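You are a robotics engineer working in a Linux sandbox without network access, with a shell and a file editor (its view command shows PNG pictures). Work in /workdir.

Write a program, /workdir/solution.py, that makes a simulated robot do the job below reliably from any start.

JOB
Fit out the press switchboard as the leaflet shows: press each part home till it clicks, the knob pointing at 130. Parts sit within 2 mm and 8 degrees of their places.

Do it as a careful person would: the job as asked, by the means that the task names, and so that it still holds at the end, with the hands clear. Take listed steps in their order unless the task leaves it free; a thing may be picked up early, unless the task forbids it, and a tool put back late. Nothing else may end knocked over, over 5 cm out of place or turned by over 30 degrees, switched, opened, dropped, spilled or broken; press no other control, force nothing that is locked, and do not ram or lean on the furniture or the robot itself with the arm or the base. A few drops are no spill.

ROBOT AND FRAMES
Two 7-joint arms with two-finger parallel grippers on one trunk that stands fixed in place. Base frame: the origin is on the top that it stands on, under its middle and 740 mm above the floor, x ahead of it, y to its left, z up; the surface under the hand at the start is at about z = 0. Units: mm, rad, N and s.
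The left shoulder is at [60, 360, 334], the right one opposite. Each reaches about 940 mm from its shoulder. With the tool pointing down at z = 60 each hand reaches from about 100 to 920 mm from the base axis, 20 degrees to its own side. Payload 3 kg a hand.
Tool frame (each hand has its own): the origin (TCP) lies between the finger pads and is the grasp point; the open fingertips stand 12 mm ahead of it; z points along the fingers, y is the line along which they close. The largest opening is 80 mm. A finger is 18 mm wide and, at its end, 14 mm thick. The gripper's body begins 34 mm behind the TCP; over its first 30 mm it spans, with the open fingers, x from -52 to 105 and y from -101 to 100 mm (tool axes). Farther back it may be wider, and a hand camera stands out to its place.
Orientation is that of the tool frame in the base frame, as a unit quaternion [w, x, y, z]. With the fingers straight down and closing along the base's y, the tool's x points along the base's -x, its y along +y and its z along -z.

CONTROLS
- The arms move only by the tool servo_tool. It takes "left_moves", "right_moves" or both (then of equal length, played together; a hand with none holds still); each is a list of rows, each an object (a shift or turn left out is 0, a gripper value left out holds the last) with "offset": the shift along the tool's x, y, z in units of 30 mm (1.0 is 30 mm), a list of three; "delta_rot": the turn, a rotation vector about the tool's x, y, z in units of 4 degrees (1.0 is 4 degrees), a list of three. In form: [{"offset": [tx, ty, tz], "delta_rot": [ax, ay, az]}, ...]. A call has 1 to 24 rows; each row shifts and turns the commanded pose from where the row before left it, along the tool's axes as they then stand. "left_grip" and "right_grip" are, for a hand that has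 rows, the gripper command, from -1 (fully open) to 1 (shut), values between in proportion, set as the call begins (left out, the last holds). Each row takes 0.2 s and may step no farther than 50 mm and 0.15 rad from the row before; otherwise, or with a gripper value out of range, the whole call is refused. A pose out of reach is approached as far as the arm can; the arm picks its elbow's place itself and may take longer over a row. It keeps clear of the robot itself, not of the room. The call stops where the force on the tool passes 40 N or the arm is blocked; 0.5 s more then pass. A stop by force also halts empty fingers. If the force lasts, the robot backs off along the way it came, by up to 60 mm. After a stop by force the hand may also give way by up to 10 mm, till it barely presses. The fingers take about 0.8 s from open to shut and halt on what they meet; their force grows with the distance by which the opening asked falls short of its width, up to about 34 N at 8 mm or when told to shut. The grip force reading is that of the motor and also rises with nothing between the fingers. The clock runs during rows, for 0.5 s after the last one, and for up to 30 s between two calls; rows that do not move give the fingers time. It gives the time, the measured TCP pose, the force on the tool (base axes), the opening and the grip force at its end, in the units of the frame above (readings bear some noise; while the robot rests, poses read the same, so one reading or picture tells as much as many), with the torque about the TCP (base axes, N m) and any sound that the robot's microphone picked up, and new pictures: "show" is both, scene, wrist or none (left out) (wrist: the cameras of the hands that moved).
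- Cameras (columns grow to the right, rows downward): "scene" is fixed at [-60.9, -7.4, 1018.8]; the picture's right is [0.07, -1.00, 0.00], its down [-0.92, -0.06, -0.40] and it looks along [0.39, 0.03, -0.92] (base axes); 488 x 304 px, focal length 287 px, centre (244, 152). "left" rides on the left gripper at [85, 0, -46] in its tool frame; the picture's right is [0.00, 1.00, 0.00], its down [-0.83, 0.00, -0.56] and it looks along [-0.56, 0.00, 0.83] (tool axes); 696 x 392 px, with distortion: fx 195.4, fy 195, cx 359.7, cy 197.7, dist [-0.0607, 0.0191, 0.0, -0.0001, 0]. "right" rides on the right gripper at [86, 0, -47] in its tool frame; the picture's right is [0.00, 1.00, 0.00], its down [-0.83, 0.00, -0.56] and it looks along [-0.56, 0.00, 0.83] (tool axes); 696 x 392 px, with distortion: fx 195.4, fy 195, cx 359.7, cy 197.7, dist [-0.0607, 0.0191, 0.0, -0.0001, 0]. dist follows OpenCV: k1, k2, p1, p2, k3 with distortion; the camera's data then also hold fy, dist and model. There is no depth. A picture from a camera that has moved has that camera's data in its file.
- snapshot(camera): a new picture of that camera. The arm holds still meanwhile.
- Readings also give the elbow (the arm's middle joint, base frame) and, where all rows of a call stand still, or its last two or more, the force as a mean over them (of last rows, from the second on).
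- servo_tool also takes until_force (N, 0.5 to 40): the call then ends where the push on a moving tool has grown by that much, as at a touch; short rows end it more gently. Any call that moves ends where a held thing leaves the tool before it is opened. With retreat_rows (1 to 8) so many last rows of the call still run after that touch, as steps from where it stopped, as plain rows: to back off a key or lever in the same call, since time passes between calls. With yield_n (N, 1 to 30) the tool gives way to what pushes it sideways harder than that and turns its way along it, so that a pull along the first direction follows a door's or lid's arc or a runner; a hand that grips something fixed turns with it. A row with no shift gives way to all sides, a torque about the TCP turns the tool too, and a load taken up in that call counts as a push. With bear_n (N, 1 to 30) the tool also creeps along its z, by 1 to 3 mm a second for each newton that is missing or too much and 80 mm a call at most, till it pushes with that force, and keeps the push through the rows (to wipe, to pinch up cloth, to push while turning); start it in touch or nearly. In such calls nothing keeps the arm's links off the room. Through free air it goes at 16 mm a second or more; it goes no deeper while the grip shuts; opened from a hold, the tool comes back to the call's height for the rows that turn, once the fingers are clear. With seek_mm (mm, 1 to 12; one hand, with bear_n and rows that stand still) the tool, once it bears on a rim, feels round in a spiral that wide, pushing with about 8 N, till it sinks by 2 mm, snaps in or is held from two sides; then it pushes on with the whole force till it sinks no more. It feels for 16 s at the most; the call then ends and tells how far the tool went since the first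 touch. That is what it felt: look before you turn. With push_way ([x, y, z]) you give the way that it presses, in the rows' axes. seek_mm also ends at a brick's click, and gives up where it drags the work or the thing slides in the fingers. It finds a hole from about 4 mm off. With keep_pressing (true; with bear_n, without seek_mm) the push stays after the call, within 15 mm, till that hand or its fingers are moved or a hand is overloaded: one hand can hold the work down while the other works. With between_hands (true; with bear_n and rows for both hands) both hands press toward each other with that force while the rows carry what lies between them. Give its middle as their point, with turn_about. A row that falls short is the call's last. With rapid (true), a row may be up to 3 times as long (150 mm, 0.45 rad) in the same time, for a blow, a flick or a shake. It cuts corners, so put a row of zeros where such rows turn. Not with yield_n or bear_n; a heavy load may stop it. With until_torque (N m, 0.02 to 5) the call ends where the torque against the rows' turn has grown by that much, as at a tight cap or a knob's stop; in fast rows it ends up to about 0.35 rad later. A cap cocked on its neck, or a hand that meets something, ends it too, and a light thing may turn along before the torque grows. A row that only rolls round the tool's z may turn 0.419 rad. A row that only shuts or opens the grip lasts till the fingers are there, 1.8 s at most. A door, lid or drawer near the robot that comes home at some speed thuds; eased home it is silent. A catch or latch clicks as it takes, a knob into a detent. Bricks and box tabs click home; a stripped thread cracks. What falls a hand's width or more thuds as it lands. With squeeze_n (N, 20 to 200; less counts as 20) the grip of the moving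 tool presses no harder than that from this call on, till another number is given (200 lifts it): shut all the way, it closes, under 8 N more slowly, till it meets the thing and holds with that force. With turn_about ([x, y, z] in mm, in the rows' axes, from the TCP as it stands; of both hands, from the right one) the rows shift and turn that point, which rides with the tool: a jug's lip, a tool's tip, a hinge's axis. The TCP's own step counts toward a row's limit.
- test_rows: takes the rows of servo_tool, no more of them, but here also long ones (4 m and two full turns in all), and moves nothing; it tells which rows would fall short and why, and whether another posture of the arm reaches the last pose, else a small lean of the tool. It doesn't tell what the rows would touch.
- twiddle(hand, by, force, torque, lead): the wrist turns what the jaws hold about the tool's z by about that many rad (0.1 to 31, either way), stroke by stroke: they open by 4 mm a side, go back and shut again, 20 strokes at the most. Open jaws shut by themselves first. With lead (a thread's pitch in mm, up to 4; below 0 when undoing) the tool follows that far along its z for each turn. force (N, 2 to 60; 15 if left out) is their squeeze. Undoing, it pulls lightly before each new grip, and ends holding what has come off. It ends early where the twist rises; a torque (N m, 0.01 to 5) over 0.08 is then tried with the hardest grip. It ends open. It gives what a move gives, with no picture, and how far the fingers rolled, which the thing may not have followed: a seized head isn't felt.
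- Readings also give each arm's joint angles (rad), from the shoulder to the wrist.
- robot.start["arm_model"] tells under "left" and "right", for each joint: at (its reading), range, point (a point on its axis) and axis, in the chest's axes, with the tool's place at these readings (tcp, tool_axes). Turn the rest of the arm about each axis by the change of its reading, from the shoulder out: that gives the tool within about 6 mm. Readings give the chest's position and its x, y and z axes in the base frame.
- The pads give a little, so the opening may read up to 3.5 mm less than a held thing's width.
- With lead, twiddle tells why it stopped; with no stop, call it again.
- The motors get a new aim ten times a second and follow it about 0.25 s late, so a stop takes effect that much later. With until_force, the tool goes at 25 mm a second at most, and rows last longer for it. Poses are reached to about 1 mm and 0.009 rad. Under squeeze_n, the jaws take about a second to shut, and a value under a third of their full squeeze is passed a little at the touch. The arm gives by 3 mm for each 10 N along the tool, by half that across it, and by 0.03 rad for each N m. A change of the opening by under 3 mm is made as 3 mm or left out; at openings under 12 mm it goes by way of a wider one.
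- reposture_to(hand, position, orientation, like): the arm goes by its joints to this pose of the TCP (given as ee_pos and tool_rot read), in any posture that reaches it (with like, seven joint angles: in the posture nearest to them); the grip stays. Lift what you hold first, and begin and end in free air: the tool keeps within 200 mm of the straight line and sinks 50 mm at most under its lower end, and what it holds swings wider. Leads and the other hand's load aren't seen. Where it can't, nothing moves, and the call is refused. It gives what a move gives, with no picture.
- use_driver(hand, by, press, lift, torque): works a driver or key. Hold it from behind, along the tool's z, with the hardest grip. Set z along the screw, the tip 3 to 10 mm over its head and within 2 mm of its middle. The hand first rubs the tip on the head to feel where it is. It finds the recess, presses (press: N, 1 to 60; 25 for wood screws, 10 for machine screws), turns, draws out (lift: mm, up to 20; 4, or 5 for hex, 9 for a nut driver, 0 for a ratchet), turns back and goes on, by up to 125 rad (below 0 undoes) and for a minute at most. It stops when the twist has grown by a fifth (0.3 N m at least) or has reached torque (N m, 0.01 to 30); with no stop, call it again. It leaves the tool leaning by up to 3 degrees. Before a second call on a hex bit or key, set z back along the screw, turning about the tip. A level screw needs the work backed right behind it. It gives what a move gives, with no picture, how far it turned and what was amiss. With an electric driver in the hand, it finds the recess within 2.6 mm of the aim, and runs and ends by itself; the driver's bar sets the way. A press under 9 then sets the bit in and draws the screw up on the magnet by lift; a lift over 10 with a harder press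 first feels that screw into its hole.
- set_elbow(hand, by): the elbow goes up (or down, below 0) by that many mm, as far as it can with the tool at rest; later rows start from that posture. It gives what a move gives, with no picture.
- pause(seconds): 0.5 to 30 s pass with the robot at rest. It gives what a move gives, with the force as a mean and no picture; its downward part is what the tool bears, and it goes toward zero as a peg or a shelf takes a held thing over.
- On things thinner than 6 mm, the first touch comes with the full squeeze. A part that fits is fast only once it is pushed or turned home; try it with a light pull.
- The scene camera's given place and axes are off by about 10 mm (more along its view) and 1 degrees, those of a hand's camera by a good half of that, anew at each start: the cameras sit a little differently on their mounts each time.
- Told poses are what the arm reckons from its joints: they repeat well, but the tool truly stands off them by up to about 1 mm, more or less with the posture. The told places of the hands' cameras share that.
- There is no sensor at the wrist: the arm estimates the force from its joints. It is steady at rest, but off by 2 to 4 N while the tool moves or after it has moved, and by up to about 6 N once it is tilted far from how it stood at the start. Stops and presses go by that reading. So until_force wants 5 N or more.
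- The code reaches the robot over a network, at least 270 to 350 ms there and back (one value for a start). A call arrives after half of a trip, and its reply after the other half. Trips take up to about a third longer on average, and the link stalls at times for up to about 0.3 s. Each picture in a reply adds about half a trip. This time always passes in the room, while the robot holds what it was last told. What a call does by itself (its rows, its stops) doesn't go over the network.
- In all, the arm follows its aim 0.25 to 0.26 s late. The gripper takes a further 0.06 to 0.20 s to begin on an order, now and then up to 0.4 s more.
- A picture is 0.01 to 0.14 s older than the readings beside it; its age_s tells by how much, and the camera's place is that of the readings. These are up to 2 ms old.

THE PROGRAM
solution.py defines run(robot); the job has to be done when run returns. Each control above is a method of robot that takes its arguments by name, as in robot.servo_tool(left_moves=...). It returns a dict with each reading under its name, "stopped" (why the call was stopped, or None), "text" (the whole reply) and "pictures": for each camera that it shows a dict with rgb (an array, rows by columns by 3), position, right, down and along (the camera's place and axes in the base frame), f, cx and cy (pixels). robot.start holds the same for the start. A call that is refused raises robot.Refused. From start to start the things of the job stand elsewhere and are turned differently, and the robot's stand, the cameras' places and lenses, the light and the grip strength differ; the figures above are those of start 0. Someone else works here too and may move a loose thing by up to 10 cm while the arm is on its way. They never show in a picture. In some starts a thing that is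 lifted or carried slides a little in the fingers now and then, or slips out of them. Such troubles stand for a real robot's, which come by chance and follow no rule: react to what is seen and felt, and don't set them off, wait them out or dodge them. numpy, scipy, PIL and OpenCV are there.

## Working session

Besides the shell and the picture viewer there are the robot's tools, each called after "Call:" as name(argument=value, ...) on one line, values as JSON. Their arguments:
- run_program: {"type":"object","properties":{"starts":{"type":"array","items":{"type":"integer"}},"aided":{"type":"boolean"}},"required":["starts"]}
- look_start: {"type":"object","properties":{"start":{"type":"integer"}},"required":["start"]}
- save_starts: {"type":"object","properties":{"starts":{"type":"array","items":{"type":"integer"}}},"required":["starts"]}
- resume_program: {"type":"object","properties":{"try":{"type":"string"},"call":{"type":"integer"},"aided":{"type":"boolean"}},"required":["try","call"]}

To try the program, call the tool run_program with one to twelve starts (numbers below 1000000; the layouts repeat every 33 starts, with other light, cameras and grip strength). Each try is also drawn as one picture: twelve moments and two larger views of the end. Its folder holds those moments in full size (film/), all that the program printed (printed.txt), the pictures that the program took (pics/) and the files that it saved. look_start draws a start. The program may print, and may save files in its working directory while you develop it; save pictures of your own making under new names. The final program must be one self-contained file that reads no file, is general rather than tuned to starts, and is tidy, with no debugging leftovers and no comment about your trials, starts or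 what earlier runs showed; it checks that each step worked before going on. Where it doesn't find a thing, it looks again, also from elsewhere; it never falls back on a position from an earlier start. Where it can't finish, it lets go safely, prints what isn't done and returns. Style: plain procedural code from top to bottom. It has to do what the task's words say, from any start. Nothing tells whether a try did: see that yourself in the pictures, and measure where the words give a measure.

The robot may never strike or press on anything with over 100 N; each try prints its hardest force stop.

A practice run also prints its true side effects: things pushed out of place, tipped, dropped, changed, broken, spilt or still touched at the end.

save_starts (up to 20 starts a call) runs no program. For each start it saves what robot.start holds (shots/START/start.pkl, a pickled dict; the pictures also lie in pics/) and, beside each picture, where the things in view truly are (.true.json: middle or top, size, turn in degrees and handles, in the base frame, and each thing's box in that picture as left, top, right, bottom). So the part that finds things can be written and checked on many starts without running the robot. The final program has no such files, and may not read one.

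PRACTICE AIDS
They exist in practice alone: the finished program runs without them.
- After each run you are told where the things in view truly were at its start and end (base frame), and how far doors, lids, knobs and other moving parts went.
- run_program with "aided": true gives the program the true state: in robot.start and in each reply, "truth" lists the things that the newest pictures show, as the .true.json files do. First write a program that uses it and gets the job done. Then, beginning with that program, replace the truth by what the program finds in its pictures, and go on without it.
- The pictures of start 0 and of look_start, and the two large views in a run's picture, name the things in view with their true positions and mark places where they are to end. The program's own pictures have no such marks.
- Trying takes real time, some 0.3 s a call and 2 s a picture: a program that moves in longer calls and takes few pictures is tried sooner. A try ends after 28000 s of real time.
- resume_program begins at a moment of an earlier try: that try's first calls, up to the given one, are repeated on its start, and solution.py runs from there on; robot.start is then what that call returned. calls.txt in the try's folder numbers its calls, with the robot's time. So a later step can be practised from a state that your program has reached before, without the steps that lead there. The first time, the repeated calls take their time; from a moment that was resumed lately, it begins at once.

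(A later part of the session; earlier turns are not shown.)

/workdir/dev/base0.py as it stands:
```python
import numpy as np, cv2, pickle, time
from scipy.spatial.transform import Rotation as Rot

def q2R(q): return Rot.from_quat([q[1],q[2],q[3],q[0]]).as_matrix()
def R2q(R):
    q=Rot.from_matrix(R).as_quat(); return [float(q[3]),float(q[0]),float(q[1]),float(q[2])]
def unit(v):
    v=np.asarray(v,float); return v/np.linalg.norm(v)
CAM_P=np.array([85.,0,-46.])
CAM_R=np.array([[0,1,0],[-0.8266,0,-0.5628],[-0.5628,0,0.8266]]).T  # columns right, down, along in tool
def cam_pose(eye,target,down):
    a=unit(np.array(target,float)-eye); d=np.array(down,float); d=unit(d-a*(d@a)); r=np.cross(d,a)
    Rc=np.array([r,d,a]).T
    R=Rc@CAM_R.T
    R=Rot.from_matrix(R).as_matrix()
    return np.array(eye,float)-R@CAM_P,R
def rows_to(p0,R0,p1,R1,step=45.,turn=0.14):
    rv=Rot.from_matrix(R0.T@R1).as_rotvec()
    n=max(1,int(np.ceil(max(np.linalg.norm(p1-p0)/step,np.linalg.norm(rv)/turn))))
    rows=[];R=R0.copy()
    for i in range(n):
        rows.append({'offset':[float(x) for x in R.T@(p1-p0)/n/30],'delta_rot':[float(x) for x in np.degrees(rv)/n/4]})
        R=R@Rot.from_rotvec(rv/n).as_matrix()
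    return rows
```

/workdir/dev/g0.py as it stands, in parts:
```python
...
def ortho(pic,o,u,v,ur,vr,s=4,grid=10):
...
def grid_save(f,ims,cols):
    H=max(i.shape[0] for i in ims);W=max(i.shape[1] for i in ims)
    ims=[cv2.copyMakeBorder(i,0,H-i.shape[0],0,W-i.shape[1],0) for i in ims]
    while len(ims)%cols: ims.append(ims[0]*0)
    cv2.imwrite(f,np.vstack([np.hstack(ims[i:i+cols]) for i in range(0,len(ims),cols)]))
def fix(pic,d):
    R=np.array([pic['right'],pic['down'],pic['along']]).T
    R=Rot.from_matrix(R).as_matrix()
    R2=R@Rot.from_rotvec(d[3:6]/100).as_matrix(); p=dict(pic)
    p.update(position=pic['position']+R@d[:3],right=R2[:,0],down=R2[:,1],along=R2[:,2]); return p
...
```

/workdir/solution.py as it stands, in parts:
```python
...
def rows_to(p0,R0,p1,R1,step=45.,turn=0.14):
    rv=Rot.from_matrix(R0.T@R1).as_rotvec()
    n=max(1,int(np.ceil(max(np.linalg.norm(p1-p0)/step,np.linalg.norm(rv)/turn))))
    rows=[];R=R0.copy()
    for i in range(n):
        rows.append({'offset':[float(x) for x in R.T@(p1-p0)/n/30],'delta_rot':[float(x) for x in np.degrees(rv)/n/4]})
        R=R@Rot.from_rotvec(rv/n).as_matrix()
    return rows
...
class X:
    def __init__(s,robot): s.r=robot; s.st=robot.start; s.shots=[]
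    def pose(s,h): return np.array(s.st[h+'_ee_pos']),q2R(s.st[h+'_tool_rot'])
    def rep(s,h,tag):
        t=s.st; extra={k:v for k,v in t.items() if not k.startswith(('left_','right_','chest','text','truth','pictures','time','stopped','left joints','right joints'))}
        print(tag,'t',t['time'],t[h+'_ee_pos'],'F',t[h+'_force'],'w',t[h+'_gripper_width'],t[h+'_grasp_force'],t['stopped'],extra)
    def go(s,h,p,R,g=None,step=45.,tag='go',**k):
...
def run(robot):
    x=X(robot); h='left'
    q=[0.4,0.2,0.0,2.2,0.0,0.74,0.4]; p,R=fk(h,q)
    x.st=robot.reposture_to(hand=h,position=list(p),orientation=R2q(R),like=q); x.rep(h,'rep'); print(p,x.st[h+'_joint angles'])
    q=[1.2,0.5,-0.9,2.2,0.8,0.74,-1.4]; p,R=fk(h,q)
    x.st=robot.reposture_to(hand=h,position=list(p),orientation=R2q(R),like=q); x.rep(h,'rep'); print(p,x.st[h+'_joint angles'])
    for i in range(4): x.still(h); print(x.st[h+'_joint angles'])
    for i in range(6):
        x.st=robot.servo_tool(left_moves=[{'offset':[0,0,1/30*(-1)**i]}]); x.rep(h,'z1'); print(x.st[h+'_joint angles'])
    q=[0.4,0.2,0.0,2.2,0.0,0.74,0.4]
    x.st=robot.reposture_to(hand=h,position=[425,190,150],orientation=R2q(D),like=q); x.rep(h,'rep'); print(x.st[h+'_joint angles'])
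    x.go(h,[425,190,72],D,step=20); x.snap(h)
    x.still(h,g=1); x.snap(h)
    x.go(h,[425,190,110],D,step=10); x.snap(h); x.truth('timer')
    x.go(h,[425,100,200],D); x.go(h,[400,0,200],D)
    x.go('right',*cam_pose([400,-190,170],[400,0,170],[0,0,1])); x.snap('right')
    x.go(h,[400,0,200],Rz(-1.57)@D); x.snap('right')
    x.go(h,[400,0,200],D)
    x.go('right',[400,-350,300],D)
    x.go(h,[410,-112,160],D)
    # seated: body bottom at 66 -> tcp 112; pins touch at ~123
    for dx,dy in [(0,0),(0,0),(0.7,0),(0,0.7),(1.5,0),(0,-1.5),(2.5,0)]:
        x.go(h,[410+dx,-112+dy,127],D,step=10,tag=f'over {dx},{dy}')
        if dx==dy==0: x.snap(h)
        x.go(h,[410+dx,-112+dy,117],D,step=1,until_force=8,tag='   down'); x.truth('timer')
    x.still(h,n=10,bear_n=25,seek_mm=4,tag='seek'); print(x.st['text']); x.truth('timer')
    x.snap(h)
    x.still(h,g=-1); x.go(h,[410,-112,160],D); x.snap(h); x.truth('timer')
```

```bash
cd /workdir; cut -c1-260 $(ls -d runs/* | tail -1)/printed.txt | grep -v '^right_\|^chest\|^left_'
```

```text
rep t 1.5 [568.4, 144.8, 193.3] F [-0.2, 0.2, -0.4] w 80.0 0.0 None {}
[568.58907561 144.97198771 193.01776042] [0.379, 0.199, 0.021, 2.199, -0.007, 0.742, 0.407]
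rep t 4.8 [580.6, 187.7, 131.1] F [1.6, 0.5, 0.5] w 80.0 0.1 None {}
[580.97455527 187.38650007 131.37848952] [1.147, 0.466, -0.841, 2.21, 0.75, 0.709, -1.372]
still t 5.8 [580.6, 187.7, 131.1] F [1.7, 0.5, 0.5] w 80.0 0.0 None {}
[1.147, 0.466, -0.841, 2.208, 0.749, 0.709, -1.37]
still t 6.8 [580.6, 187.7, 131.1] F [1.8, 0.6, 0.5] w 80.0 0.1 None {}
[1.147, 0.466, -0.841, 2.208, 0.749, 0.709, -1.37]
still t 7.8 [580.6, 187.7, 131.1] F [1.7, 0.5, 0.5] w 80.0 0.1 None {}
[1.147, 0.466, -0.841, 2.208, 0.749, 0.709, -1.37]
still t 8.8 [580.6, 187.7, 131.1] F [1.7, 0.5, 0.5] w 80.0 0.0 None {}
[1.147, 0.466, -0.841, 2.208, 0.749, 0.709, -1.37]
z1 t 9.8 [580.7, 187.7, 129.9] F [0.7, 1.1, 1.2] w 80.0 0.0 None {}
[1.145, 0.469, -0.838, 2.208, 0.752, 0.707, -1.372]
z1 t 10.8 [580.6, 187.8, 131.3] F [-0.1, 0.0, 1.0] w 80.0 0.2 None {}
[1.145, 0.466, -0.84, 2.21, 0.749, 0.709, -1.37]
z1 t 11.8 [580.7, 187.7, 129.8] F [-0.2, 0.0, 0.7] w 80.0 0.0 None {}
[1.143, 0.469, -0.838, 2.208, 0.752, 0.707, -1.372]
z1 t 12.8 [580.6, 187.7, 131.0] F [0.7, 1.2, 1.0] w 80.0 0.1 None {}
[1.145, 0.466, -0.84, 2.21, 0.749, 0.709, -1.37]
z1 t 13.8 [580.6, 187.8, 130.8] F [0.7, 1.2, 1.0] w 80.0 0.0 None {}
[1.145, 0.466, -0.84, 2.21, 0.749, 0.709, -1.37]
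z1 t 14.8 [580.6, 187.8, 130.9] F [0.7, 1.2, 1.0] w 80.0 0.0 None {}
[1.145, 0.466, -0.84, 2.21, 0.749, 0.709, -1.37]
rep t 18.2 [425.1, 190.0, 150.5] F [2.4, 1.8, 0.1] w 80.0 0.2 None {}
[0.41, -0.073, 0.028, 2.717, 0.002, 0.499, 0.436]
go t 19.8 [425.0, 190.2, 71.6] F [0.5, 0.9, 1.0] w 80.0 0.0 None {}
still t 22.3 [424.7, 190.1, 71.2] F [1.0, 0.7, 0.3] w 43.7 34.1 None {}
go t 24.4 [425.4, 190.0, 110.6] F [0.7, 1.0, -1.3] w 43.7 33.2 None {}
[([426.0, 190.0, 88.0], -90.0, 0)]
go t 26.2 [424.4, 99.9, 200.7] F [1.8, 0.8, -0.3] w 43.7 33.9 None {}
go t 28.3 [400.9, 0.6, 199.7] F [-0.6, 0.9, -1.1] w 43.7 34.1 None {}
go t 31.7 [399.5, -103.2, 215.1] F [0.0, -0.4, 0.6] w 80.0 0.1 None {}
go t 36.1 [399.6, 0.3, 199.3] F [-0.6, 0.1, -1.4] w 43.7 34.1 None {}
go t 39.8 [399.4, -0.2, 200.6] F [-1.9, -0.3, -1.3] w 43.7 33.9 None {}
go t 43.2 [400.9, -351.0, 299.9] F [-0.1, 2.6, -0.7] w 80.0 0.0 None {}
go t 44.7 [410.2, -112.6, 160.4] F [-0.2, 1.0, -0.3] w 43.7 34.0 None {}
over 0,0 t 46.5 [410.9, -111.6, 127.2] F [-1.3, 1.1, -1.2] w 43.7 34.3 None {}
   down t 49.9 [409.7, -112.1, 119.4] F [-0.2, 0.7, 3.6] w 43.7 33.9 None {}
[([410.0, -112.0, 97.0], -90.0, 0)]
over 0,0 t 50.9 [409.7, -111.5, 124.6] F [0.2, 1.2, -2.0] w 43.7 33.8 None {}
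   down t 53.8 [409.8, -112.0, 119.3] F [-1.4, 2.0, 4.8] w 43.7 34.1 None {}
[([410.0, -112.0, 96.0], -90.0, 0)]
over 0.7,0 t 54.8 [410.8, -111.8, 124.6] F [0.0, 0.7, -1.0] w 43.7 33.9 None {}
   down t 57.1 [410.1, -112.2, 119.1] F [-1.4, 2.1, 6.7] w 43.7 33.8 None {}
[([410.0, -112.0, 96.0], -90.0, 0)]
over 0,0.7 t 58.1 [411.2, -110.5, 124.7] F [0.2, 0.7, -0.6] w 43.7 34.0 None {}
   down t 60.5 [409.6, -112.3, 119.2] F [1.6, 2.1, 3.7] w 43.7 33.9 None {}
[([410.0, -112.0, 96.0], -90.0, 0)]
over 1.5,0 t 61.5 [411.1, -111.9, 124.7] F [0.6, 1.1, -0.8] w 43.7 33.8 None {}
   down t 64.2 [410.3, -111.9, 118.2] F [-0.7, 0.5, -3.9] w 43.7 34.3 stopped in row 8 (left hand): the force on the tool changed by as much as was asked; the commanded pose now lies on the row's line, as far along as the tool got {}
[([410.0, -112.0, 95.0], -90.0, 0)]
over 0,-1.5 t 65.1 [411.5, -113.3, 128.7] F [0.5, 0.6, -0.6] w 43.7 33.5 None {}
   down t 68.0 [410.4, -112.6, 121.5] F [-1.5, 1.6, 0.9] w 43.7 33.9 stopped in row 10 (left hand): the force on the tool changed by as much as was asked; the commanded pose now lies on the row's line, as far along as the tool got {}
[([410.0, -112.0, 99.0], -90.0, 1)]
over 2.5,0 t 68.9 [412.4, -112.6, 127.1] F [0.0, -1.2, -2.4] w 43.7 34.0 None {}
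   down t 71.9 [412.3, -112.4, 122.6] F [0.2, 1.7, 0.1] w 43.7 34.1 stopped in row 11 (left hand): the force on the tool changed by as much as was asked; the commanded pose now lies on the row's line, as far along as the tool got {}
[([412.0, -112.0, 100.0], -90.0, 0)]
seek t 77.7 [410.0, -112.3, 111.4] F [-0.2, 1.1, 2.5] w 43.7 33.9 stopped in row 10 (left hand): it sank and bears again, or is held from two sides; the commanded pose is now the measured one {'the left tool went since the first touch': [-2.3, 0.8, -11.0], 'he
time: 77.7
left joints allow a turn about the tool's z of: [5.236, -1.745]
the left tool went since the first touch: [-2.3, 0.8, -11.0]
heard: snap
stopped in row 10 (left hand): it sank and bears again, or is held from two sides; the commanded pose is now the measured one
[([410.0, -112.0, 89.0], -90.0, 0)]
still t 79.6 [410.0, -112.3, 111.3] F [0.2, 0.6, 0.9] w 80.0 0.0 None {}
go t 80.8 [409.7, -111.9, 159.8] F [0.4, -0.1, 0.7] w 80.0 0.2 None {}
[([410.0, -112.0, 89.0], -90.0, 0)]
```

```bash
cd /workdir
cat > tmp/t.py <<'EOF'
import sys; sys.path.insert(0,'/workdir/dev')
from g0 import *
S=pickle.load(open('runs/006_start0/shots.pkl','rb'))
he=pickle.load(open('tmp/he0.pkl','rb'))
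P=[fix(p,he[h]) for h,p,st in S]
ims=[]
for i in (3,4):
    p=np.array(S[i][2]['left_ee_pos'])
    ims.append(ortho(P[i],p+[0,-22,0],[1,0,0],[0,0,-1],(-40,40),(-20,70),5))
for i in (2,5): ims.append(cv2.resize(S[i][1]['rgb'][130:360,230:490,::-1][::-1,::-1],None,fx=1.9,fy=1.9,interpolation=2))
grid_save('tmp/a.png',ims,4)
EOF
python3 tmp/t.py
```

```text
(no output)
```

View /workdir/tmp/a.png

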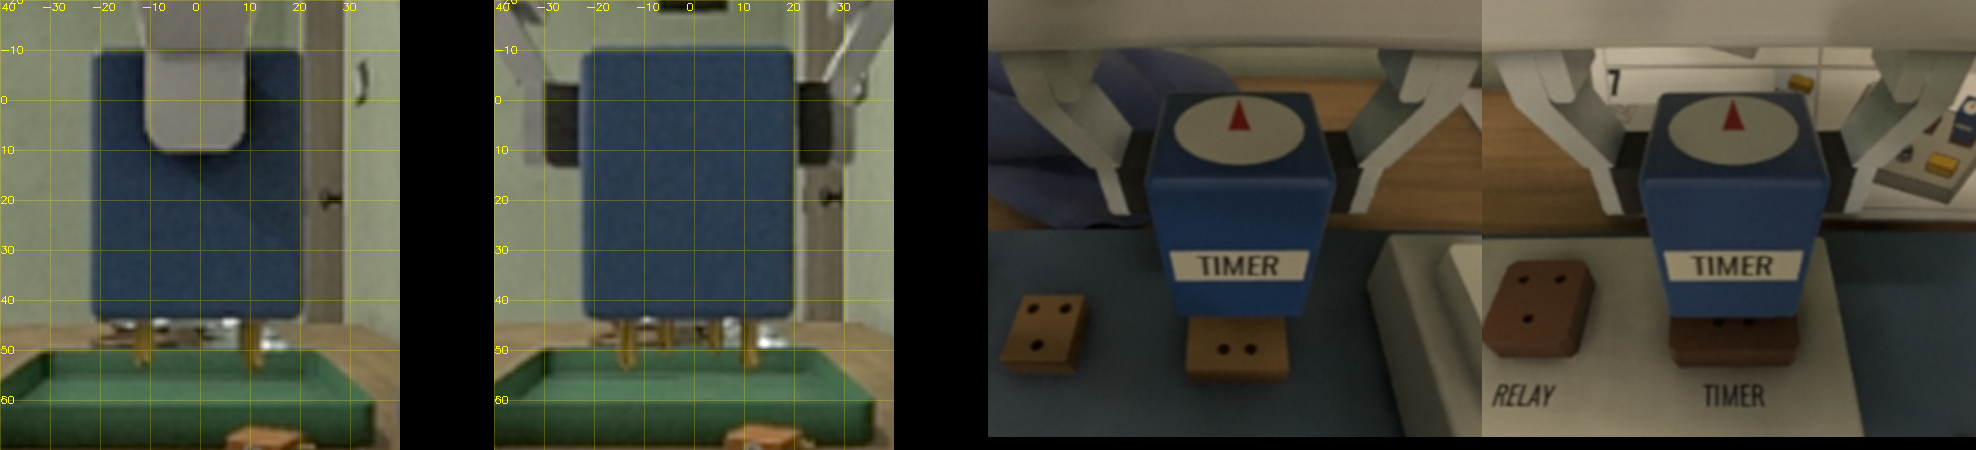

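```bash
cd /workdir
cat > dev/p1_geom.py <<'EOF'
"""Fit out the press switchboard: two fuse carriers, relay, timer, two lamps, knob and cover.

The hand cameras are calibrated on the switchboard. Then, in the leaflet's order, each part is located by
fitting its shape to pictures, taken in a grip that lets it be turned upright, measured again in the hand,
felt into its socket, pressed home and checked. A part that no grip can bring there is first laid down anew.
Lengths are in mm, angles in rad, poses are 4 x 4 matrices.
"""
import itertools

import cv2
import numpy as np
from scipy.spatial import ConvexHull
from scipy.spatial.transform import Rotation

HANDS = ("left", "right")
UP = np.array([0.0, 0.0, 1.0])


# ---------------------------------------------------------------- poses

def unit(v):
    v = np.asarray(v, float)
    return v / np.maximum(np.linalg.norm(v, axis=-1, keepdims=True), 1e-12)


def turn(vector):
    return Rotation.from_rotvec(vector).as_matrix()


def turn_vector(rot):
    return Rotation.from_matrix(rot).as_rotvec()


def about(axis, angle):
    """Turns about x (0), y (1) or z (2), for one angle or an array of them."""
    c, s = np.cos(angle), np.sin(angle)
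    i, j = (axis + 1) % 3, (axis + 2) % 3
    rot = np.zeros(np.shape(angle) + (3, 3))
    rot[..., axis, axis] = 1
    rot[..., i, i], rot[..., i, j], rot[..., j, i], rot[..., j, j] = c, -s, s, c
    return rot


def pose(position=(0, 0, 0), rot=None):
    out = np.eye(4)
    out[:3, 3] = position
    if rot is not None:
        out[:3, :3] = rot
    return out


def inverse(a):
    return pose(-a[:3, :3].T @ a[:3, 3], a[:3, :3].T)


def carry(a, points):
    return np.asarray(points, float) @ a[:3, :3].T + a[:3, 3]


def shifted(a, by):
    return pose(a[:3, 3] + by, a[:3, :3])


def gap(a, b):
    """Distance and angle between two poses."""
    return np.linalg.norm(a[:3, 3] - b[:3, 3]), np.linalg.norm(turn_vector(a[:3, :3].T @ b[:3, :3]))


def lattice(*axes):
    return np.array(list(itertools.product(*axes)), float)


def block(low, high, frame=None):
    """A box-shaped obstacle: its pose and half sizes."""
    low, high = np.array(low, float), np.array(high, float)
    middle = pose((low + high) / 2)
    return (middle if frame is None else frame @ middle), (high - low) / 2


def clearance(points, blocks, radii=0.0, far=60.0):
    """For point sets (..., n, 3), the least distance of each set from the blocks, up to far."""
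    flat = points.reshape(-1, 3).astype(np.float32)
    reach = far + np.max(radii)
    least = np.full(len(flat), reach, np.float32)
    low, high = flat.min(0) - reach, flat.max(0) + reach
    for frame, half in blocks:
        span = np.abs(frame[:3, :3]) @ half
        if np.any(frame[:3, 3] - span > high) or np.any(frame[:3, 3] + span < low):
            continue
        local = frame[:3, :3].T.astype(np.float32) @ flat.T
        local -= (frame[:3, 3] @ frame[:3, :3]).astype(np.float32)[:, None]
        over = np.abs(local) - half.astype(np.float32)[:, None]
        inside = np.minimum(over.max(0), 0)
        np.maximum(over, 0, out=over)
        np.minimum(least, np.sqrt((over * over).sum(0)) + inside, out=least)
    return np.minimum((least.reshape(points.shape[:-1]) - radii).min(-1), far)

EOF
cat > dev/p3_arm.py <<'EOF'

# ---------------------------------------------------------------- the arms' geometry

SHOULDER = {"left": np.array([60.0, 360.0, 334.0]), "right": np.array([60.0, -360.0, 334.0])}
SENSE = {"left": np.array([-1, 1, -1, 1, -1, 1, -1.0]), "right": np.ones(7)}
UPPER_ARM, FOREARM, WRIST = np.array([82.5, 0, 316]), np.array([-82.5, 0, 384]), np.array([-88.0, 0, 207])
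JOINT_LOW = np.array([-2.862, -1.728, -2.862, 0.105, -2.862, -0.576, -3.648])
JOINT_HIGH = np.array([2.862, 1.728, 2.862, 3.037, 2.862, 2.6, 2.077])
PARKED = np.array([-0.5, -0.75, 0.0, 2.2, 0.0, 1.69, -0.5])
CAMERA = pose([85, 0, -46], np.array([[0, 1, 0], [-0.8266, 0, -0.5628], [-0.5628, 0, 0.8266]]).T)

# Balls (x, y, z, radius) that cover the links, each in the frame that it rides on.
LINK_BALLS = [np.array(balls, float) for balls in (
    [[-85, 0, -290, 85], [-10, 0, -280, 85], [0, 0, -190, 66], [0, 0, -110, 64]],
    [[0, -60, -10, 66], [0, 60, 0, 66], [0, 0, 0, 62]],
    [[0, 15, 85, 62], [0, 0, 165, 60], [20, 15, 240, 62], [82, 52, 316, 60], [82, -52, 316, 60]],
    [[-65, -15, 75, 62], [-82, 0, 160, 58]],
    [[0, 45, -160, 48], [0, 80, -85, 42], [0, 70, 0, 56], [0, 0, 0, 56]],
    [[-88, 0, -20, 52], [-88, 0, 25, 48], [-88, 0, 65, 46]],
    [[0, y, z, 30] for y in (-78, -39, 0, 39, 78) for z in (-58, -98)]
    + [[0, 65, -142, 30], [-42, 0, -66, 26], [88, 0, -64, 25], [50, 0, -86, 12]]
    + [[0, y, z, 15] for y in (-52, -18, 18, 52) for z in (-22, 0)])]
RADII = np.concatenate([balls[:, 3] for balls in LINK_BALLS])
LINK_OF = np.concatenate([[i] * len(balls) for i, balls in enumerate(LINK_BALLS)])
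SELF_PAIRS = np.nonzero((LINK_OF[None] >= LINK_OF[:, None] + 4) | ((LINK_OF[:, None] == 0) & (LINK_OF[None] == 3)))


def hand_points(width):
    """Points on the two fingers, opened to this width, and on the rest of the hand, in the tool frame."""
    sections = [(12, 7, 0, 13), (9.5, 9, 0, 14), (2, 9, 0, 14), (-6, 9, 0, 15), (-15, 10, 9, 21), (-25, 10.5, 12, 26),
                (-34, 10.5, 2, 26)]
    fingers = np.vstack([lattice((-x, 0, x), side * (width / 2 + np.linspace(inner, outer, 3)), [z])
                         for z, x, inner, outer in sections for side in (-1, 1)])
    along = np.linspace(-102, 102, 17)
    ring = np.linspace(0, 2 * np.pi, 12, endpoint=False)
    body = np.vstack([
        lattice((-17, 0, 17), along, [-34]), lattice((-20, 20), along, (-42, -62, -85, -110)),
        lattice((-52, -42, -33), (-17, -6, 6, 17), [-46]), lattice([-52], (-17, -6, 6, 17), (-58, -70, -83)),
        carry(pose([88, 0, -63], CAMERA[:3, :3]), lattice((-15, 0, 15), (-13, 0, 13), (-13, 0, 13))),
        [[35, 0, -88], [50, 0, -82], [65, 0, -76]],
        np.column_stack([44 * np.cos(ring), 44 * np.sin(ring), np.full(12, -116)])])
    return fingers, body


def link_frames(hand, joints):
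    """Places and axes of the links, from the foot to the tool, for postures (n, 7)."""
    q = np.atleast_2d(joints) * SENSE[hand]
    shoulder = np.broadcast_to(SHOULDER[hand], (len(q), 3))
    first = about(2, q[:, 0])
    upper = first @ about(1, q[:, 1]) @ about(2, q[:, 2])
    elbow = shoulder + upper @ UPPER_ARM
    fore = upper @ about(1, q[:, 3])
    wrist = elbow + fore @ FOREARM
    fifth = fore @ about(2, q[:, 4])
    sixth = fifth @ about(1, q[:, 5])
    return [(shoulder, np.broadcast_to(np.eye(3), first.shape)), (shoulder, first), (shoulder, upper), (elbow, fore),
            (wrist, fifth), (wrist, sixth), (wrist + sixth @ WRIST, sixth @ about(2, q[:, 6]))]


def tool_pose(hand, joints):
    place, rot = link_frames(hand, joints)[-1]
    return pose(place[0], rot[0])


def ball_places(hand, joints):
    return np.concatenate([place[:, None] + balls[:, :3] @ rot.transpose(0, 2, 1)
                           for (place, rot), balls in zip(link_frames(hand, joints), LINK_BALLS)], 1)


def postures(hand, tool, steps=72):
    """All postures that reach a tool pose, for a row of angles of the last joint."""
    q7 = np.linspace(JOINT_LOW[6] + 0.08, JOINT_HIGH[6] - 0.08, steps) * SENSE[hand][6]
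    sixth = tool[:3, :3] @ about(2, -q7)
    reach = tool[:3, 3] - sixth @ WRIST - SHOULDER[hand]
    a, b = np.linalg.norm(UPPER_ARM), np.linalg.norm(FOREARM)
    cos_bend = ((reach ** 2).sum(1) - a * a - b * b) / (2 * a * b)
    q4 = np.arccos(np.clip(cos_bend, -1, 1)) + np.arctan2(82.5, 316) + np.arctan2(82.5, 384)
    in_fore = about(1, -q4) @ UPPER_ARM + FOREARM
    in_sixth = np.einsum("nji,nj->ni", sixth, reach)
    sin5 = -in_sixth[:, 1] / in_fore[:, 0]
    valid = (np.abs(cos_bend) < 1) & (np.abs(sin5) < 1)
    q4, q7, sixth, in_fore, in_sixth, sin5 = (v[valid] for v in (q4, q7, sixth, in_fore, in_sixth, sin5))
    found = []
    for q5 in (np.arcsin(sin5), np.pi - np.arcsin(sin5)):
        q6 = np.arctan2(in_fore[:, 0] * np.cos(q5), in_fore[:, 2]) - np.arctan2(in_sixth[:, 0], in_sixth[:, 2])
        upper = sixth @ about(1, -q6) @ about(2, -q5) @ about(1, -q4)
        for s in (1, -1):
            found.append(np.column_stack([
                np.arctan2(s * upper[:, 1, 2], s * upper[:, 0, 2]), s * np.arccos(np.clip(upper[:, 2, 2], -1, 1)),
                np.arctan2(s * upper[:, 2, 1], -s * upper[:, 2, 0]), q4, q5, q6, q7]))
    q = np.vstack(found) * SENSE[hand]
    q[:, :6] = (q[:, :6] + np.pi) % (2 * np.pi) - np.pi
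    return q[np.all((q > JOINT_LOW + 0.05) & (q < JOINT_HIGH - 0.05), axis=1)]


def joints_of(job, hand):
    return np.array(job["now"][hand + "_joint angles"])


def other(hand):
    return HANDS[1 - HANDS.index(hand)]


def room_left(hand, joints, blocks, other_joints, links=7):
    """Least distance of the arm's first links from the room, and of the arm from itself and the other arm."""
    balls = ball_places(hand, joints).astype(np.float32)
    moving = (LINK_OF > 1) & (LINK_OF < links)
    to_room = clearance(balls[:, moving], blocks, RADII[moving])
    i, j = SELF_PAIRS
    to_self = (np.linalg.norm(balls[:, i] - balls[:, j], axis=2) - RADII[i] - RADII[j]).min(1)
    others = ball_places(other(hand), other_joints)[0].astype(np.float32)
    squares = (balls ** 2).sum(2)[:, :, None] + (others ** 2).sum(1) - 2 * balls @ others.T
    to_other = (np.sqrt(np.maximum(squares, 0)) - RADII[:, None] - RADII).min((1, 2))
    return to_room, np.minimum(to_self, to_other - 10)


def strain(hand, joints, blocks):
    """How awkward postures are: near limits, stretched, elbow low or close to something. Infinite if unsafe."""
    to_room, to_robot = room_left(hand, joints, blocks, PARKED, links=6)
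    margin = np.minimum(joints - JOINT_LOW, JOINT_HIGH - joints)
    elbow_height = link_frames(hand, joints)[3][0][:, 2]
    cost = (np.maximum(0, 1 - margin / 0.35) ** 2).sum(1) * 2 + np.maximum(0, 1.2 - joints[:, 3]) * 3
    cost += np.maximum(0, 560 - elbow_height) / 200 + 0.1 * joints[:, 2] ** 2 + 0.05 * joints[:, 4] ** 2
    cost += np.maximum(0, 45 - to_room) / 25 + np.maximum(0, 45 - to_robot) / 25
    return np.where((to_room > 12) & (to_robot > 12), cost, np.inf)


def best_posture(hand, tools, blocks, near=None):
    """The posture at the first of some nearby tool poses from which the rest are reached most easily; its cost."""
    cost = later = None
    for tool in tools[::-1]:
        q = postures(hand, tool)
        if not len(q):
            return None, np.inf
        own = strain(hand, q, blocks)
        if later is not None:
            change = np.abs(q[:, None] - later[None]).max(2)
            own = np.maximum(own, np.where(change < 0.7, cost + np.maximum(0, change - 0.3) * 3, np.inf).min(1))
        cost, later = own, q
    total = cost if near is None else cost + 0.25 * np.linalg.norm(later - near, axis=1)
    best = total.argmin()
    return (later[best], total[best]) if np.isfinite(total[best]) else (None, np.inf)


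# ---------------------------------------------------------------- moving

def measured(job, hand):
    w, x, y, z = job["now"][hand + "_tool_rot"]
    return pose(job["now"][hand + "_ee_pos"], Rotation.from_quat([x, y, z, w]).as_matrix())


def opening(job, hand):
    return job["now"][hand + "_gripper_width"]


def note_reply(job, hand, reply, aim):
    """Keep a reply and the pose that the hand is now told to hold; True if it got there."""
    job["now"] = reply
    if reply.get("heard"):
        job["heard"].append(str(reply["heard"]))
    distance, angle = gap(aim, measured(job, hand))
    arrived = not reply["stopped"] and distance < 4 and angle < 0.04
    job["aim"][hand] = aim if arrived else measured(job, hand)
    return arrived


def move(job, hand, goal, step=20.0, **options):
    """Move the tool on a straight line, by step mm a row; True if it got there."""
    start = job["aim"][hand]
    distance, angle = gap(start, goal)
    count = int(np.clip(np.ceil(max(distance / step, angle / 0.1)), 1, 24))
    twist = turn_vector(start[:3, :3].T @ goal[:3, :3]) / count
    stride = start[:3, :3].T @ (goal[:3, 3] - start[:3, 3]) / count
    rows = [{"offset": (turn(-k * twist) @ stride / 30).tolist(), "delta_rot": (np.degrees(twist) / 4).tolist()}
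            for k in range(count)]
    return note_reply(job, hand, job["robot"].servo_tool(**{hand + "_moves": rows}, **options), goal)


def hold_still(job, hand, rows=1, **options):
    return note_reply(job, hand, job["robot"].servo_tool(**{hand + "_moves": [{}] * rows}, **options), job["aim"][hand])


def set_opening(job, hand, width, **options):
    hold_still(job, hand, **{hand + "_grip": float(np.clip(1 - width / 40, -1, 1))}, **options)


def path_room(job, hand, starts, ends, blocks):
    """Least clearance, beyond what its ends have, along each straight way through the joints."""
    share = np.linspace(0, 1, 15)[None, :, None]
    q = (starts[:, None] * (1 - share) + ends[:, None] * share).reshape(-1, 7)
    to_room, to_robot = room_left(hand, q, blocks, joints_of(job, other(hand)))
    if job["held"][hand]:
        place, rot = link_frames(hand, q)[-1]
        to_room = np.minimum(to_room, clearance((place + rot[:, :, 2] * 10)[:, None], blocks, 40.0))
    spare = []
    for room, wanted in ((to_room, 30), (to_robot, 18)):
        room = room.reshape(len(starts), -1)
        easing = np.minimum(room[:, :1] - 3 + 150 * share[..., 0], room[:, -1:] - 3 + 150 * (1 - share[..., 0]))
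        spare.append((room - np.minimum(wanted, easing)).min(1))
    return np.minimum(*spare)


def find_path(job, hand, start, goal, blocks):
    """Postures to go through, the goal last, so that the arm keeps clear; None if there is no way."""
    if path_room(job, hand, start[None], goal[None], blocks)[0] >= 0:
        return [goal]
    random = np.random.default_rng(0)
    easy = np.array([0, -0.3, 0, 2.0, 0, 1.3, 0])
    from_start, to_goal = [], []
    for spread in (0.2, 0.35, 0.5, 0.7, 0.9):
        share, lift = random.uniform(0, 1, (2, 80, 1))
        via = start * (1 - share) + goal * share
        via += (easy - via) * lift * [0, 1, 0.6, 1, 0.6, 1, 0] + random.normal(0, spread, via.shape) * 0.6
        via = np.clip(via, JOINT_LOW + 0.15, JOINT_HIGH - 0.15)
        to_room, to_robot = room_left(hand, via, blocks, joints_of(job, other(hand)))
        via = via[(to_room > 50) & (to_robot > 25)]
        if not len(via):
            continue
        first = path_room(job, hand, np.tile(start, (len(via), 1)), via, blocks) >= 0
        second = path_room(job, hand, via, np.tile(goal, (len(via), 1)), blocks) >= 0
        if np.any(first & second):
            return [min(via[first & second], key=lambda v: np.linalg.norm(v - start) + np.linalg.norm(v - goal)), goal]
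        from_start += list(via[first])
        to_goal += list(via[second])
        pairs = sorted(itertools.product(from_start, to_goal), key=lambda p: np.linalg.norm(p[0] - p[1]))[:60]
        if pairs:
            free = path_room(job, hand, *np.array(pairs).transpose(1, 0, 2), blocks) >= 0
            if free.any():
                return [*pairs[free.argmax()], goal]
    return None


def swing(job, hand, joints, tool):
    """One move by the joints, halved while the tool would stray far from a straight line."""
    start = joints_of(job, hand)
    places = link_frames(hand, np.linspace(start, joints, 9))[-1][0]
    stray = np.linalg.norm(places - np.linspace(places[0], places[-1], 9), axis=1).max()
    if stray > 150 or places[:, 2].min() < min(places[0, 2], places[-1, 2]) - 35:
        middle = (start + joints) / 2
        if not swing(job, hand, middle, tool_pose(hand, middle)):
            return False
    x, y, z, w = Rotation.from_matrix(tool[:3, :3]).as_quat().tolist()
    try:
        reply = job["robot"].reposture_to(hand=hand, position=tool[:3, 3].tolist(), orientation=[w, x, y, z],
                                          like=joints.tolist())
    except job["robot"].Refused as refusal:
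        log(job, "refused", hand, np.round(start, 2), np.round(joints, 2), refusal)  # DEV
        return False
    if np.abs(np.array(reply[hand + "_joint angles"]) - joints).max() > 0.3 or reply["stopped"]:  # DEV
        log(job, "swing differs", hand, np.round(joints, 2), reply[hand + "_joint angles"], reply["stopped"])  # DEV
    return note_reply(job, hand, reply, tool)


def travel(job, hand, joints, tool=None):
    """Bring the arm to a posture through free air, the other arm parked first; True if it got there."""
    if joints is not PARKED and np.abs(joints_of(job, other(hand)) - PARKED).max() > 0.4:
        travel(job, other(hand), PARKED)
    path = find_path(job, hand, joints_of(job, hand), joints, obstacles(job))
    if path is None:
        log(job, "no path", hand, np.round(joints_of(job, hand), 2), np.round(joints, 2))  # DEV
        return False
    tools = [tool_pose(hand, q) for q in path[:-1]] + [tool_pose(hand, joints) if tool is None else tool]
    return all(swing(job, hand, q, at) for q, at in zip(path, tools))


def viewpoints(job, hand, eye, target, blocks):
    """Ways to hold the camera at eye with the target in view and clear of the fingers, the easiest first."""
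    ahead = unit(np.asarray(target, float) - eye)
    base = unit(np.cross(ahead, [0.3, 1, 0.1]))
    found = []
    for roll in np.arange(12) * np.pi / 6:
        right = turn(ahead * roll) @ base
        for nod in (0.05, 0.4):
            camera = pose(eye, np.column_stack([right, np.cross(ahead, right), ahead]) @ about(0, -nod))
            tool = camera @ inverse(CAMERA)
            tool[:3, :3] = turn(turn_vector(tool[:3, :3]))
            hand_balls = LINK_BALLS[-1]
            if clearance(carry(tool, hand_balls[:, :3]), blocks, hand_balls[:, 3]) < 22:
                continue
            joints, cost = best_posture(hand, [tool], blocks, near=joints_of(job, hand))
            if joints is not None:
                found.append((cost + nod, joints, tool))
    return sorted(found, key=lambda way: way[0])

EOF
cat > dev/devtools.py <<'EOF'

import pickle, time as _time  # DEV


def log(job, *words):  # DEV
    print("[%.0f|%.0f]" % (job["now"]["time"], _time.process_time()), *words, flush=True)  # DEV

EOF
cat > tmp/t.py <<'EOF'
exec(open('dev/p1_geom.py').read()+open('dev/p3_arm.py').read())
import time
for h in HANDS:
    q=np.array([0.3,0.2,0.4,2.2,-0.5,0.8,0.4]); T=tool_pose(h,q); t=time.time(); Q=postures(h,T); print(len(Q),time.time()-t,max(gap(T,tool_pose(h,x))[0] for x in Q),max(gap(T,tool_pose(h,x))[1] for x in Q),np.abs(Q-q).max(1).min())
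    B=[block([-1000,-2000,-50],[2000,2000,0])]*30
    t=time.time(); print(best_posture(h,[T,shifted(T,[0,0,-50])],B),time.time()-t)
    print(tool_pose(h,PARKED)[:3,3], room_left(h,PARKED[None],B,PARKED))
import pickle
s=pickle.load(open('shots/0/start.pkl','rb'))['pictures']['scene']
for u,v,z in [(241,250,40),(241,230,40),(241,265,40)]:
    d=s['along']+s['right']*(u-s['cx'])/s['f']+s['down']*(v-s['cy'])/s['f']; print(s['position']+d*(z-s['position'][2])/d[2])
EOF
python3 tmp/t.py; python3 - <<'EOF'
import pickle,numpy as np
for s in range(33):
    d=pickle.load(open(f'/workdir/shots/{s}/start.pkl','rb'))
    print(s,d['left_ee_pos'],d['right_ee_pos'],d['pictures']['scene']['position'],d['pictures']['left']['f'],d['pictures']['left']['rgb'].shape[:2]) if s%2==0 else None
EOF
```

```text
37 0.0004851818084716797 6.875763121685705e-13 1.1749420796987655e-15 0.1516609274942281
(array([ 0.5778156 ,  0.18457673,  0.116534  ,  2.20588208, -0.42735371,
        0.77744202,  0.35101408]), np.float64(0.010489576949029876)) 0.0047681331634521484
[327.27335165 506.01209748 542.76118145] (array([60.]), array([264.36038208]))
37 0.00024628639221191406 6.875763121685705e-13 1.1749420796987655e-15 0.1516609274942281
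(array([ 0.5778156 ,  0.18457673,  0.116534  ,  2.20588208, -0.42735371,
        0.77744202,  0.35101408]), np.float64(0.010489576949029876)) 0.003327608108520508
[ 327.27335165 -506.01209748  542.76118145] (array([60.]), array([268.23043823]))
[14.44830407  7.3952726  40.        ]
[77.43733705 11.8649804  40.        ]
[-30.66931166   4.19372228  40.        ]
0 [644.8, 195.9, 338.3] [526.3, -250.5, 360.4] [ -60.9   -7.4 1018.8] 195.4 (392, 696)
2 [584.8, -96.7, 296.9] [412.5, -445.2, 337.6] [   30.  -1008.6   904.3] 195.4 (392, 696)
4 [482.3, 190.2, 373.8] [571.2, -314.1, 303.2] [  50.2   16.9 1058.8] 195.4 (392, 696)
6 [484.4, 333.7, 293.6] [538.1, -54.9, 286.8] [ -41.7   28.3 1080.6] 195.4 (392, 696)
8 [573.4, -95.3, 334.8] [68.6, -780.0, 240.4] [   98.7 -1086.4   740.6] 195.4 (392, 696)
10 [515.0, -36.0, 290.4] [69.4, -779.9, 304.5] [   17.4 -1054.1   908.8] 195.4 (392, 696)
12 [491.7, 326.9, 352.8] [593.7, -152.9, 302.6] [  75.4  -97.9 1093.2] 195.4 (392, 696)
14 [588.5, 285.3, 374.4] [524.1, -129.0, 343.9] [ 39.2 748.5 672.8] 195.4 (392, 696)
16 [548.8, -110.4, 311.0] [335.0, -417.1, 359.6] [  23.  -957.9  915.1] 195.4 (392, 696)
18 [552.9, 214.9, 355.1] [447.1, -188.5, 323.2] [  97.8   89.7 1058.7] 195.4 (392, 696)
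20 [484.9, -18.6, 368.3] [68.7, -779.5, 300.3] [ 126.6 -991.1  928.2] 195.4 (392, 696)
22 [483.5, -32.2, 266.7] [68.2, -780.0, 323.9] [  181.2 -1176.3   647.5] 195.4 (392, 696)
24 [613.8, 252.2, 322.6] [565.7, -191.4, 265.7] [ -23.2  118.9 1031.9] 195.4 (392, 696)
26 [476.5, 293.4, 294.1] [568.2, -114.6, 274.4] [ 113.9 -626.   733.9] 195.4 (392, 696)
28 [485.1, 0.1, 347.7] [68.4, -779.5, 240.4] [-113.6  -40.2  873.1] 195.4 (392, 696)
30 [583.8, -115.5, 329.6] [375.4, -391.8, 359.6] [-147.9 -959.5  826.1] 195.4 (392, 696)
32 [478.4, -80.1, 362.2] [68.8, -779.9, 240.4] [ -316.6 -1513.    473.6] 195.4 (392, 696)
```

```bash
cd /workdir; cat > tmp/t.py <<'EOF'
import sys; sys.path.insert(0,'/workdir/dev')
from g0 import *
S=pickle.load(open('runs/004_start0/shots.pkl','rb'))
he=pickle.load(open('tmp/he0.pkl','rb'))
a=ortho(fix(S[6],he['left']),[365,-20,26],[0,-1,0],[-1,0,0],(-330,-150),(-100,100),3.5)
b=ortho(fix(S[5],he['right']),[365,-20,26],[0,-1,0],[-1,0,0],(170,310),(0,120),3.5)
grid_save('tmp/a.png',[a,b],2)
EOF
python3 tmp/t.py
```

```text
(no output)
```

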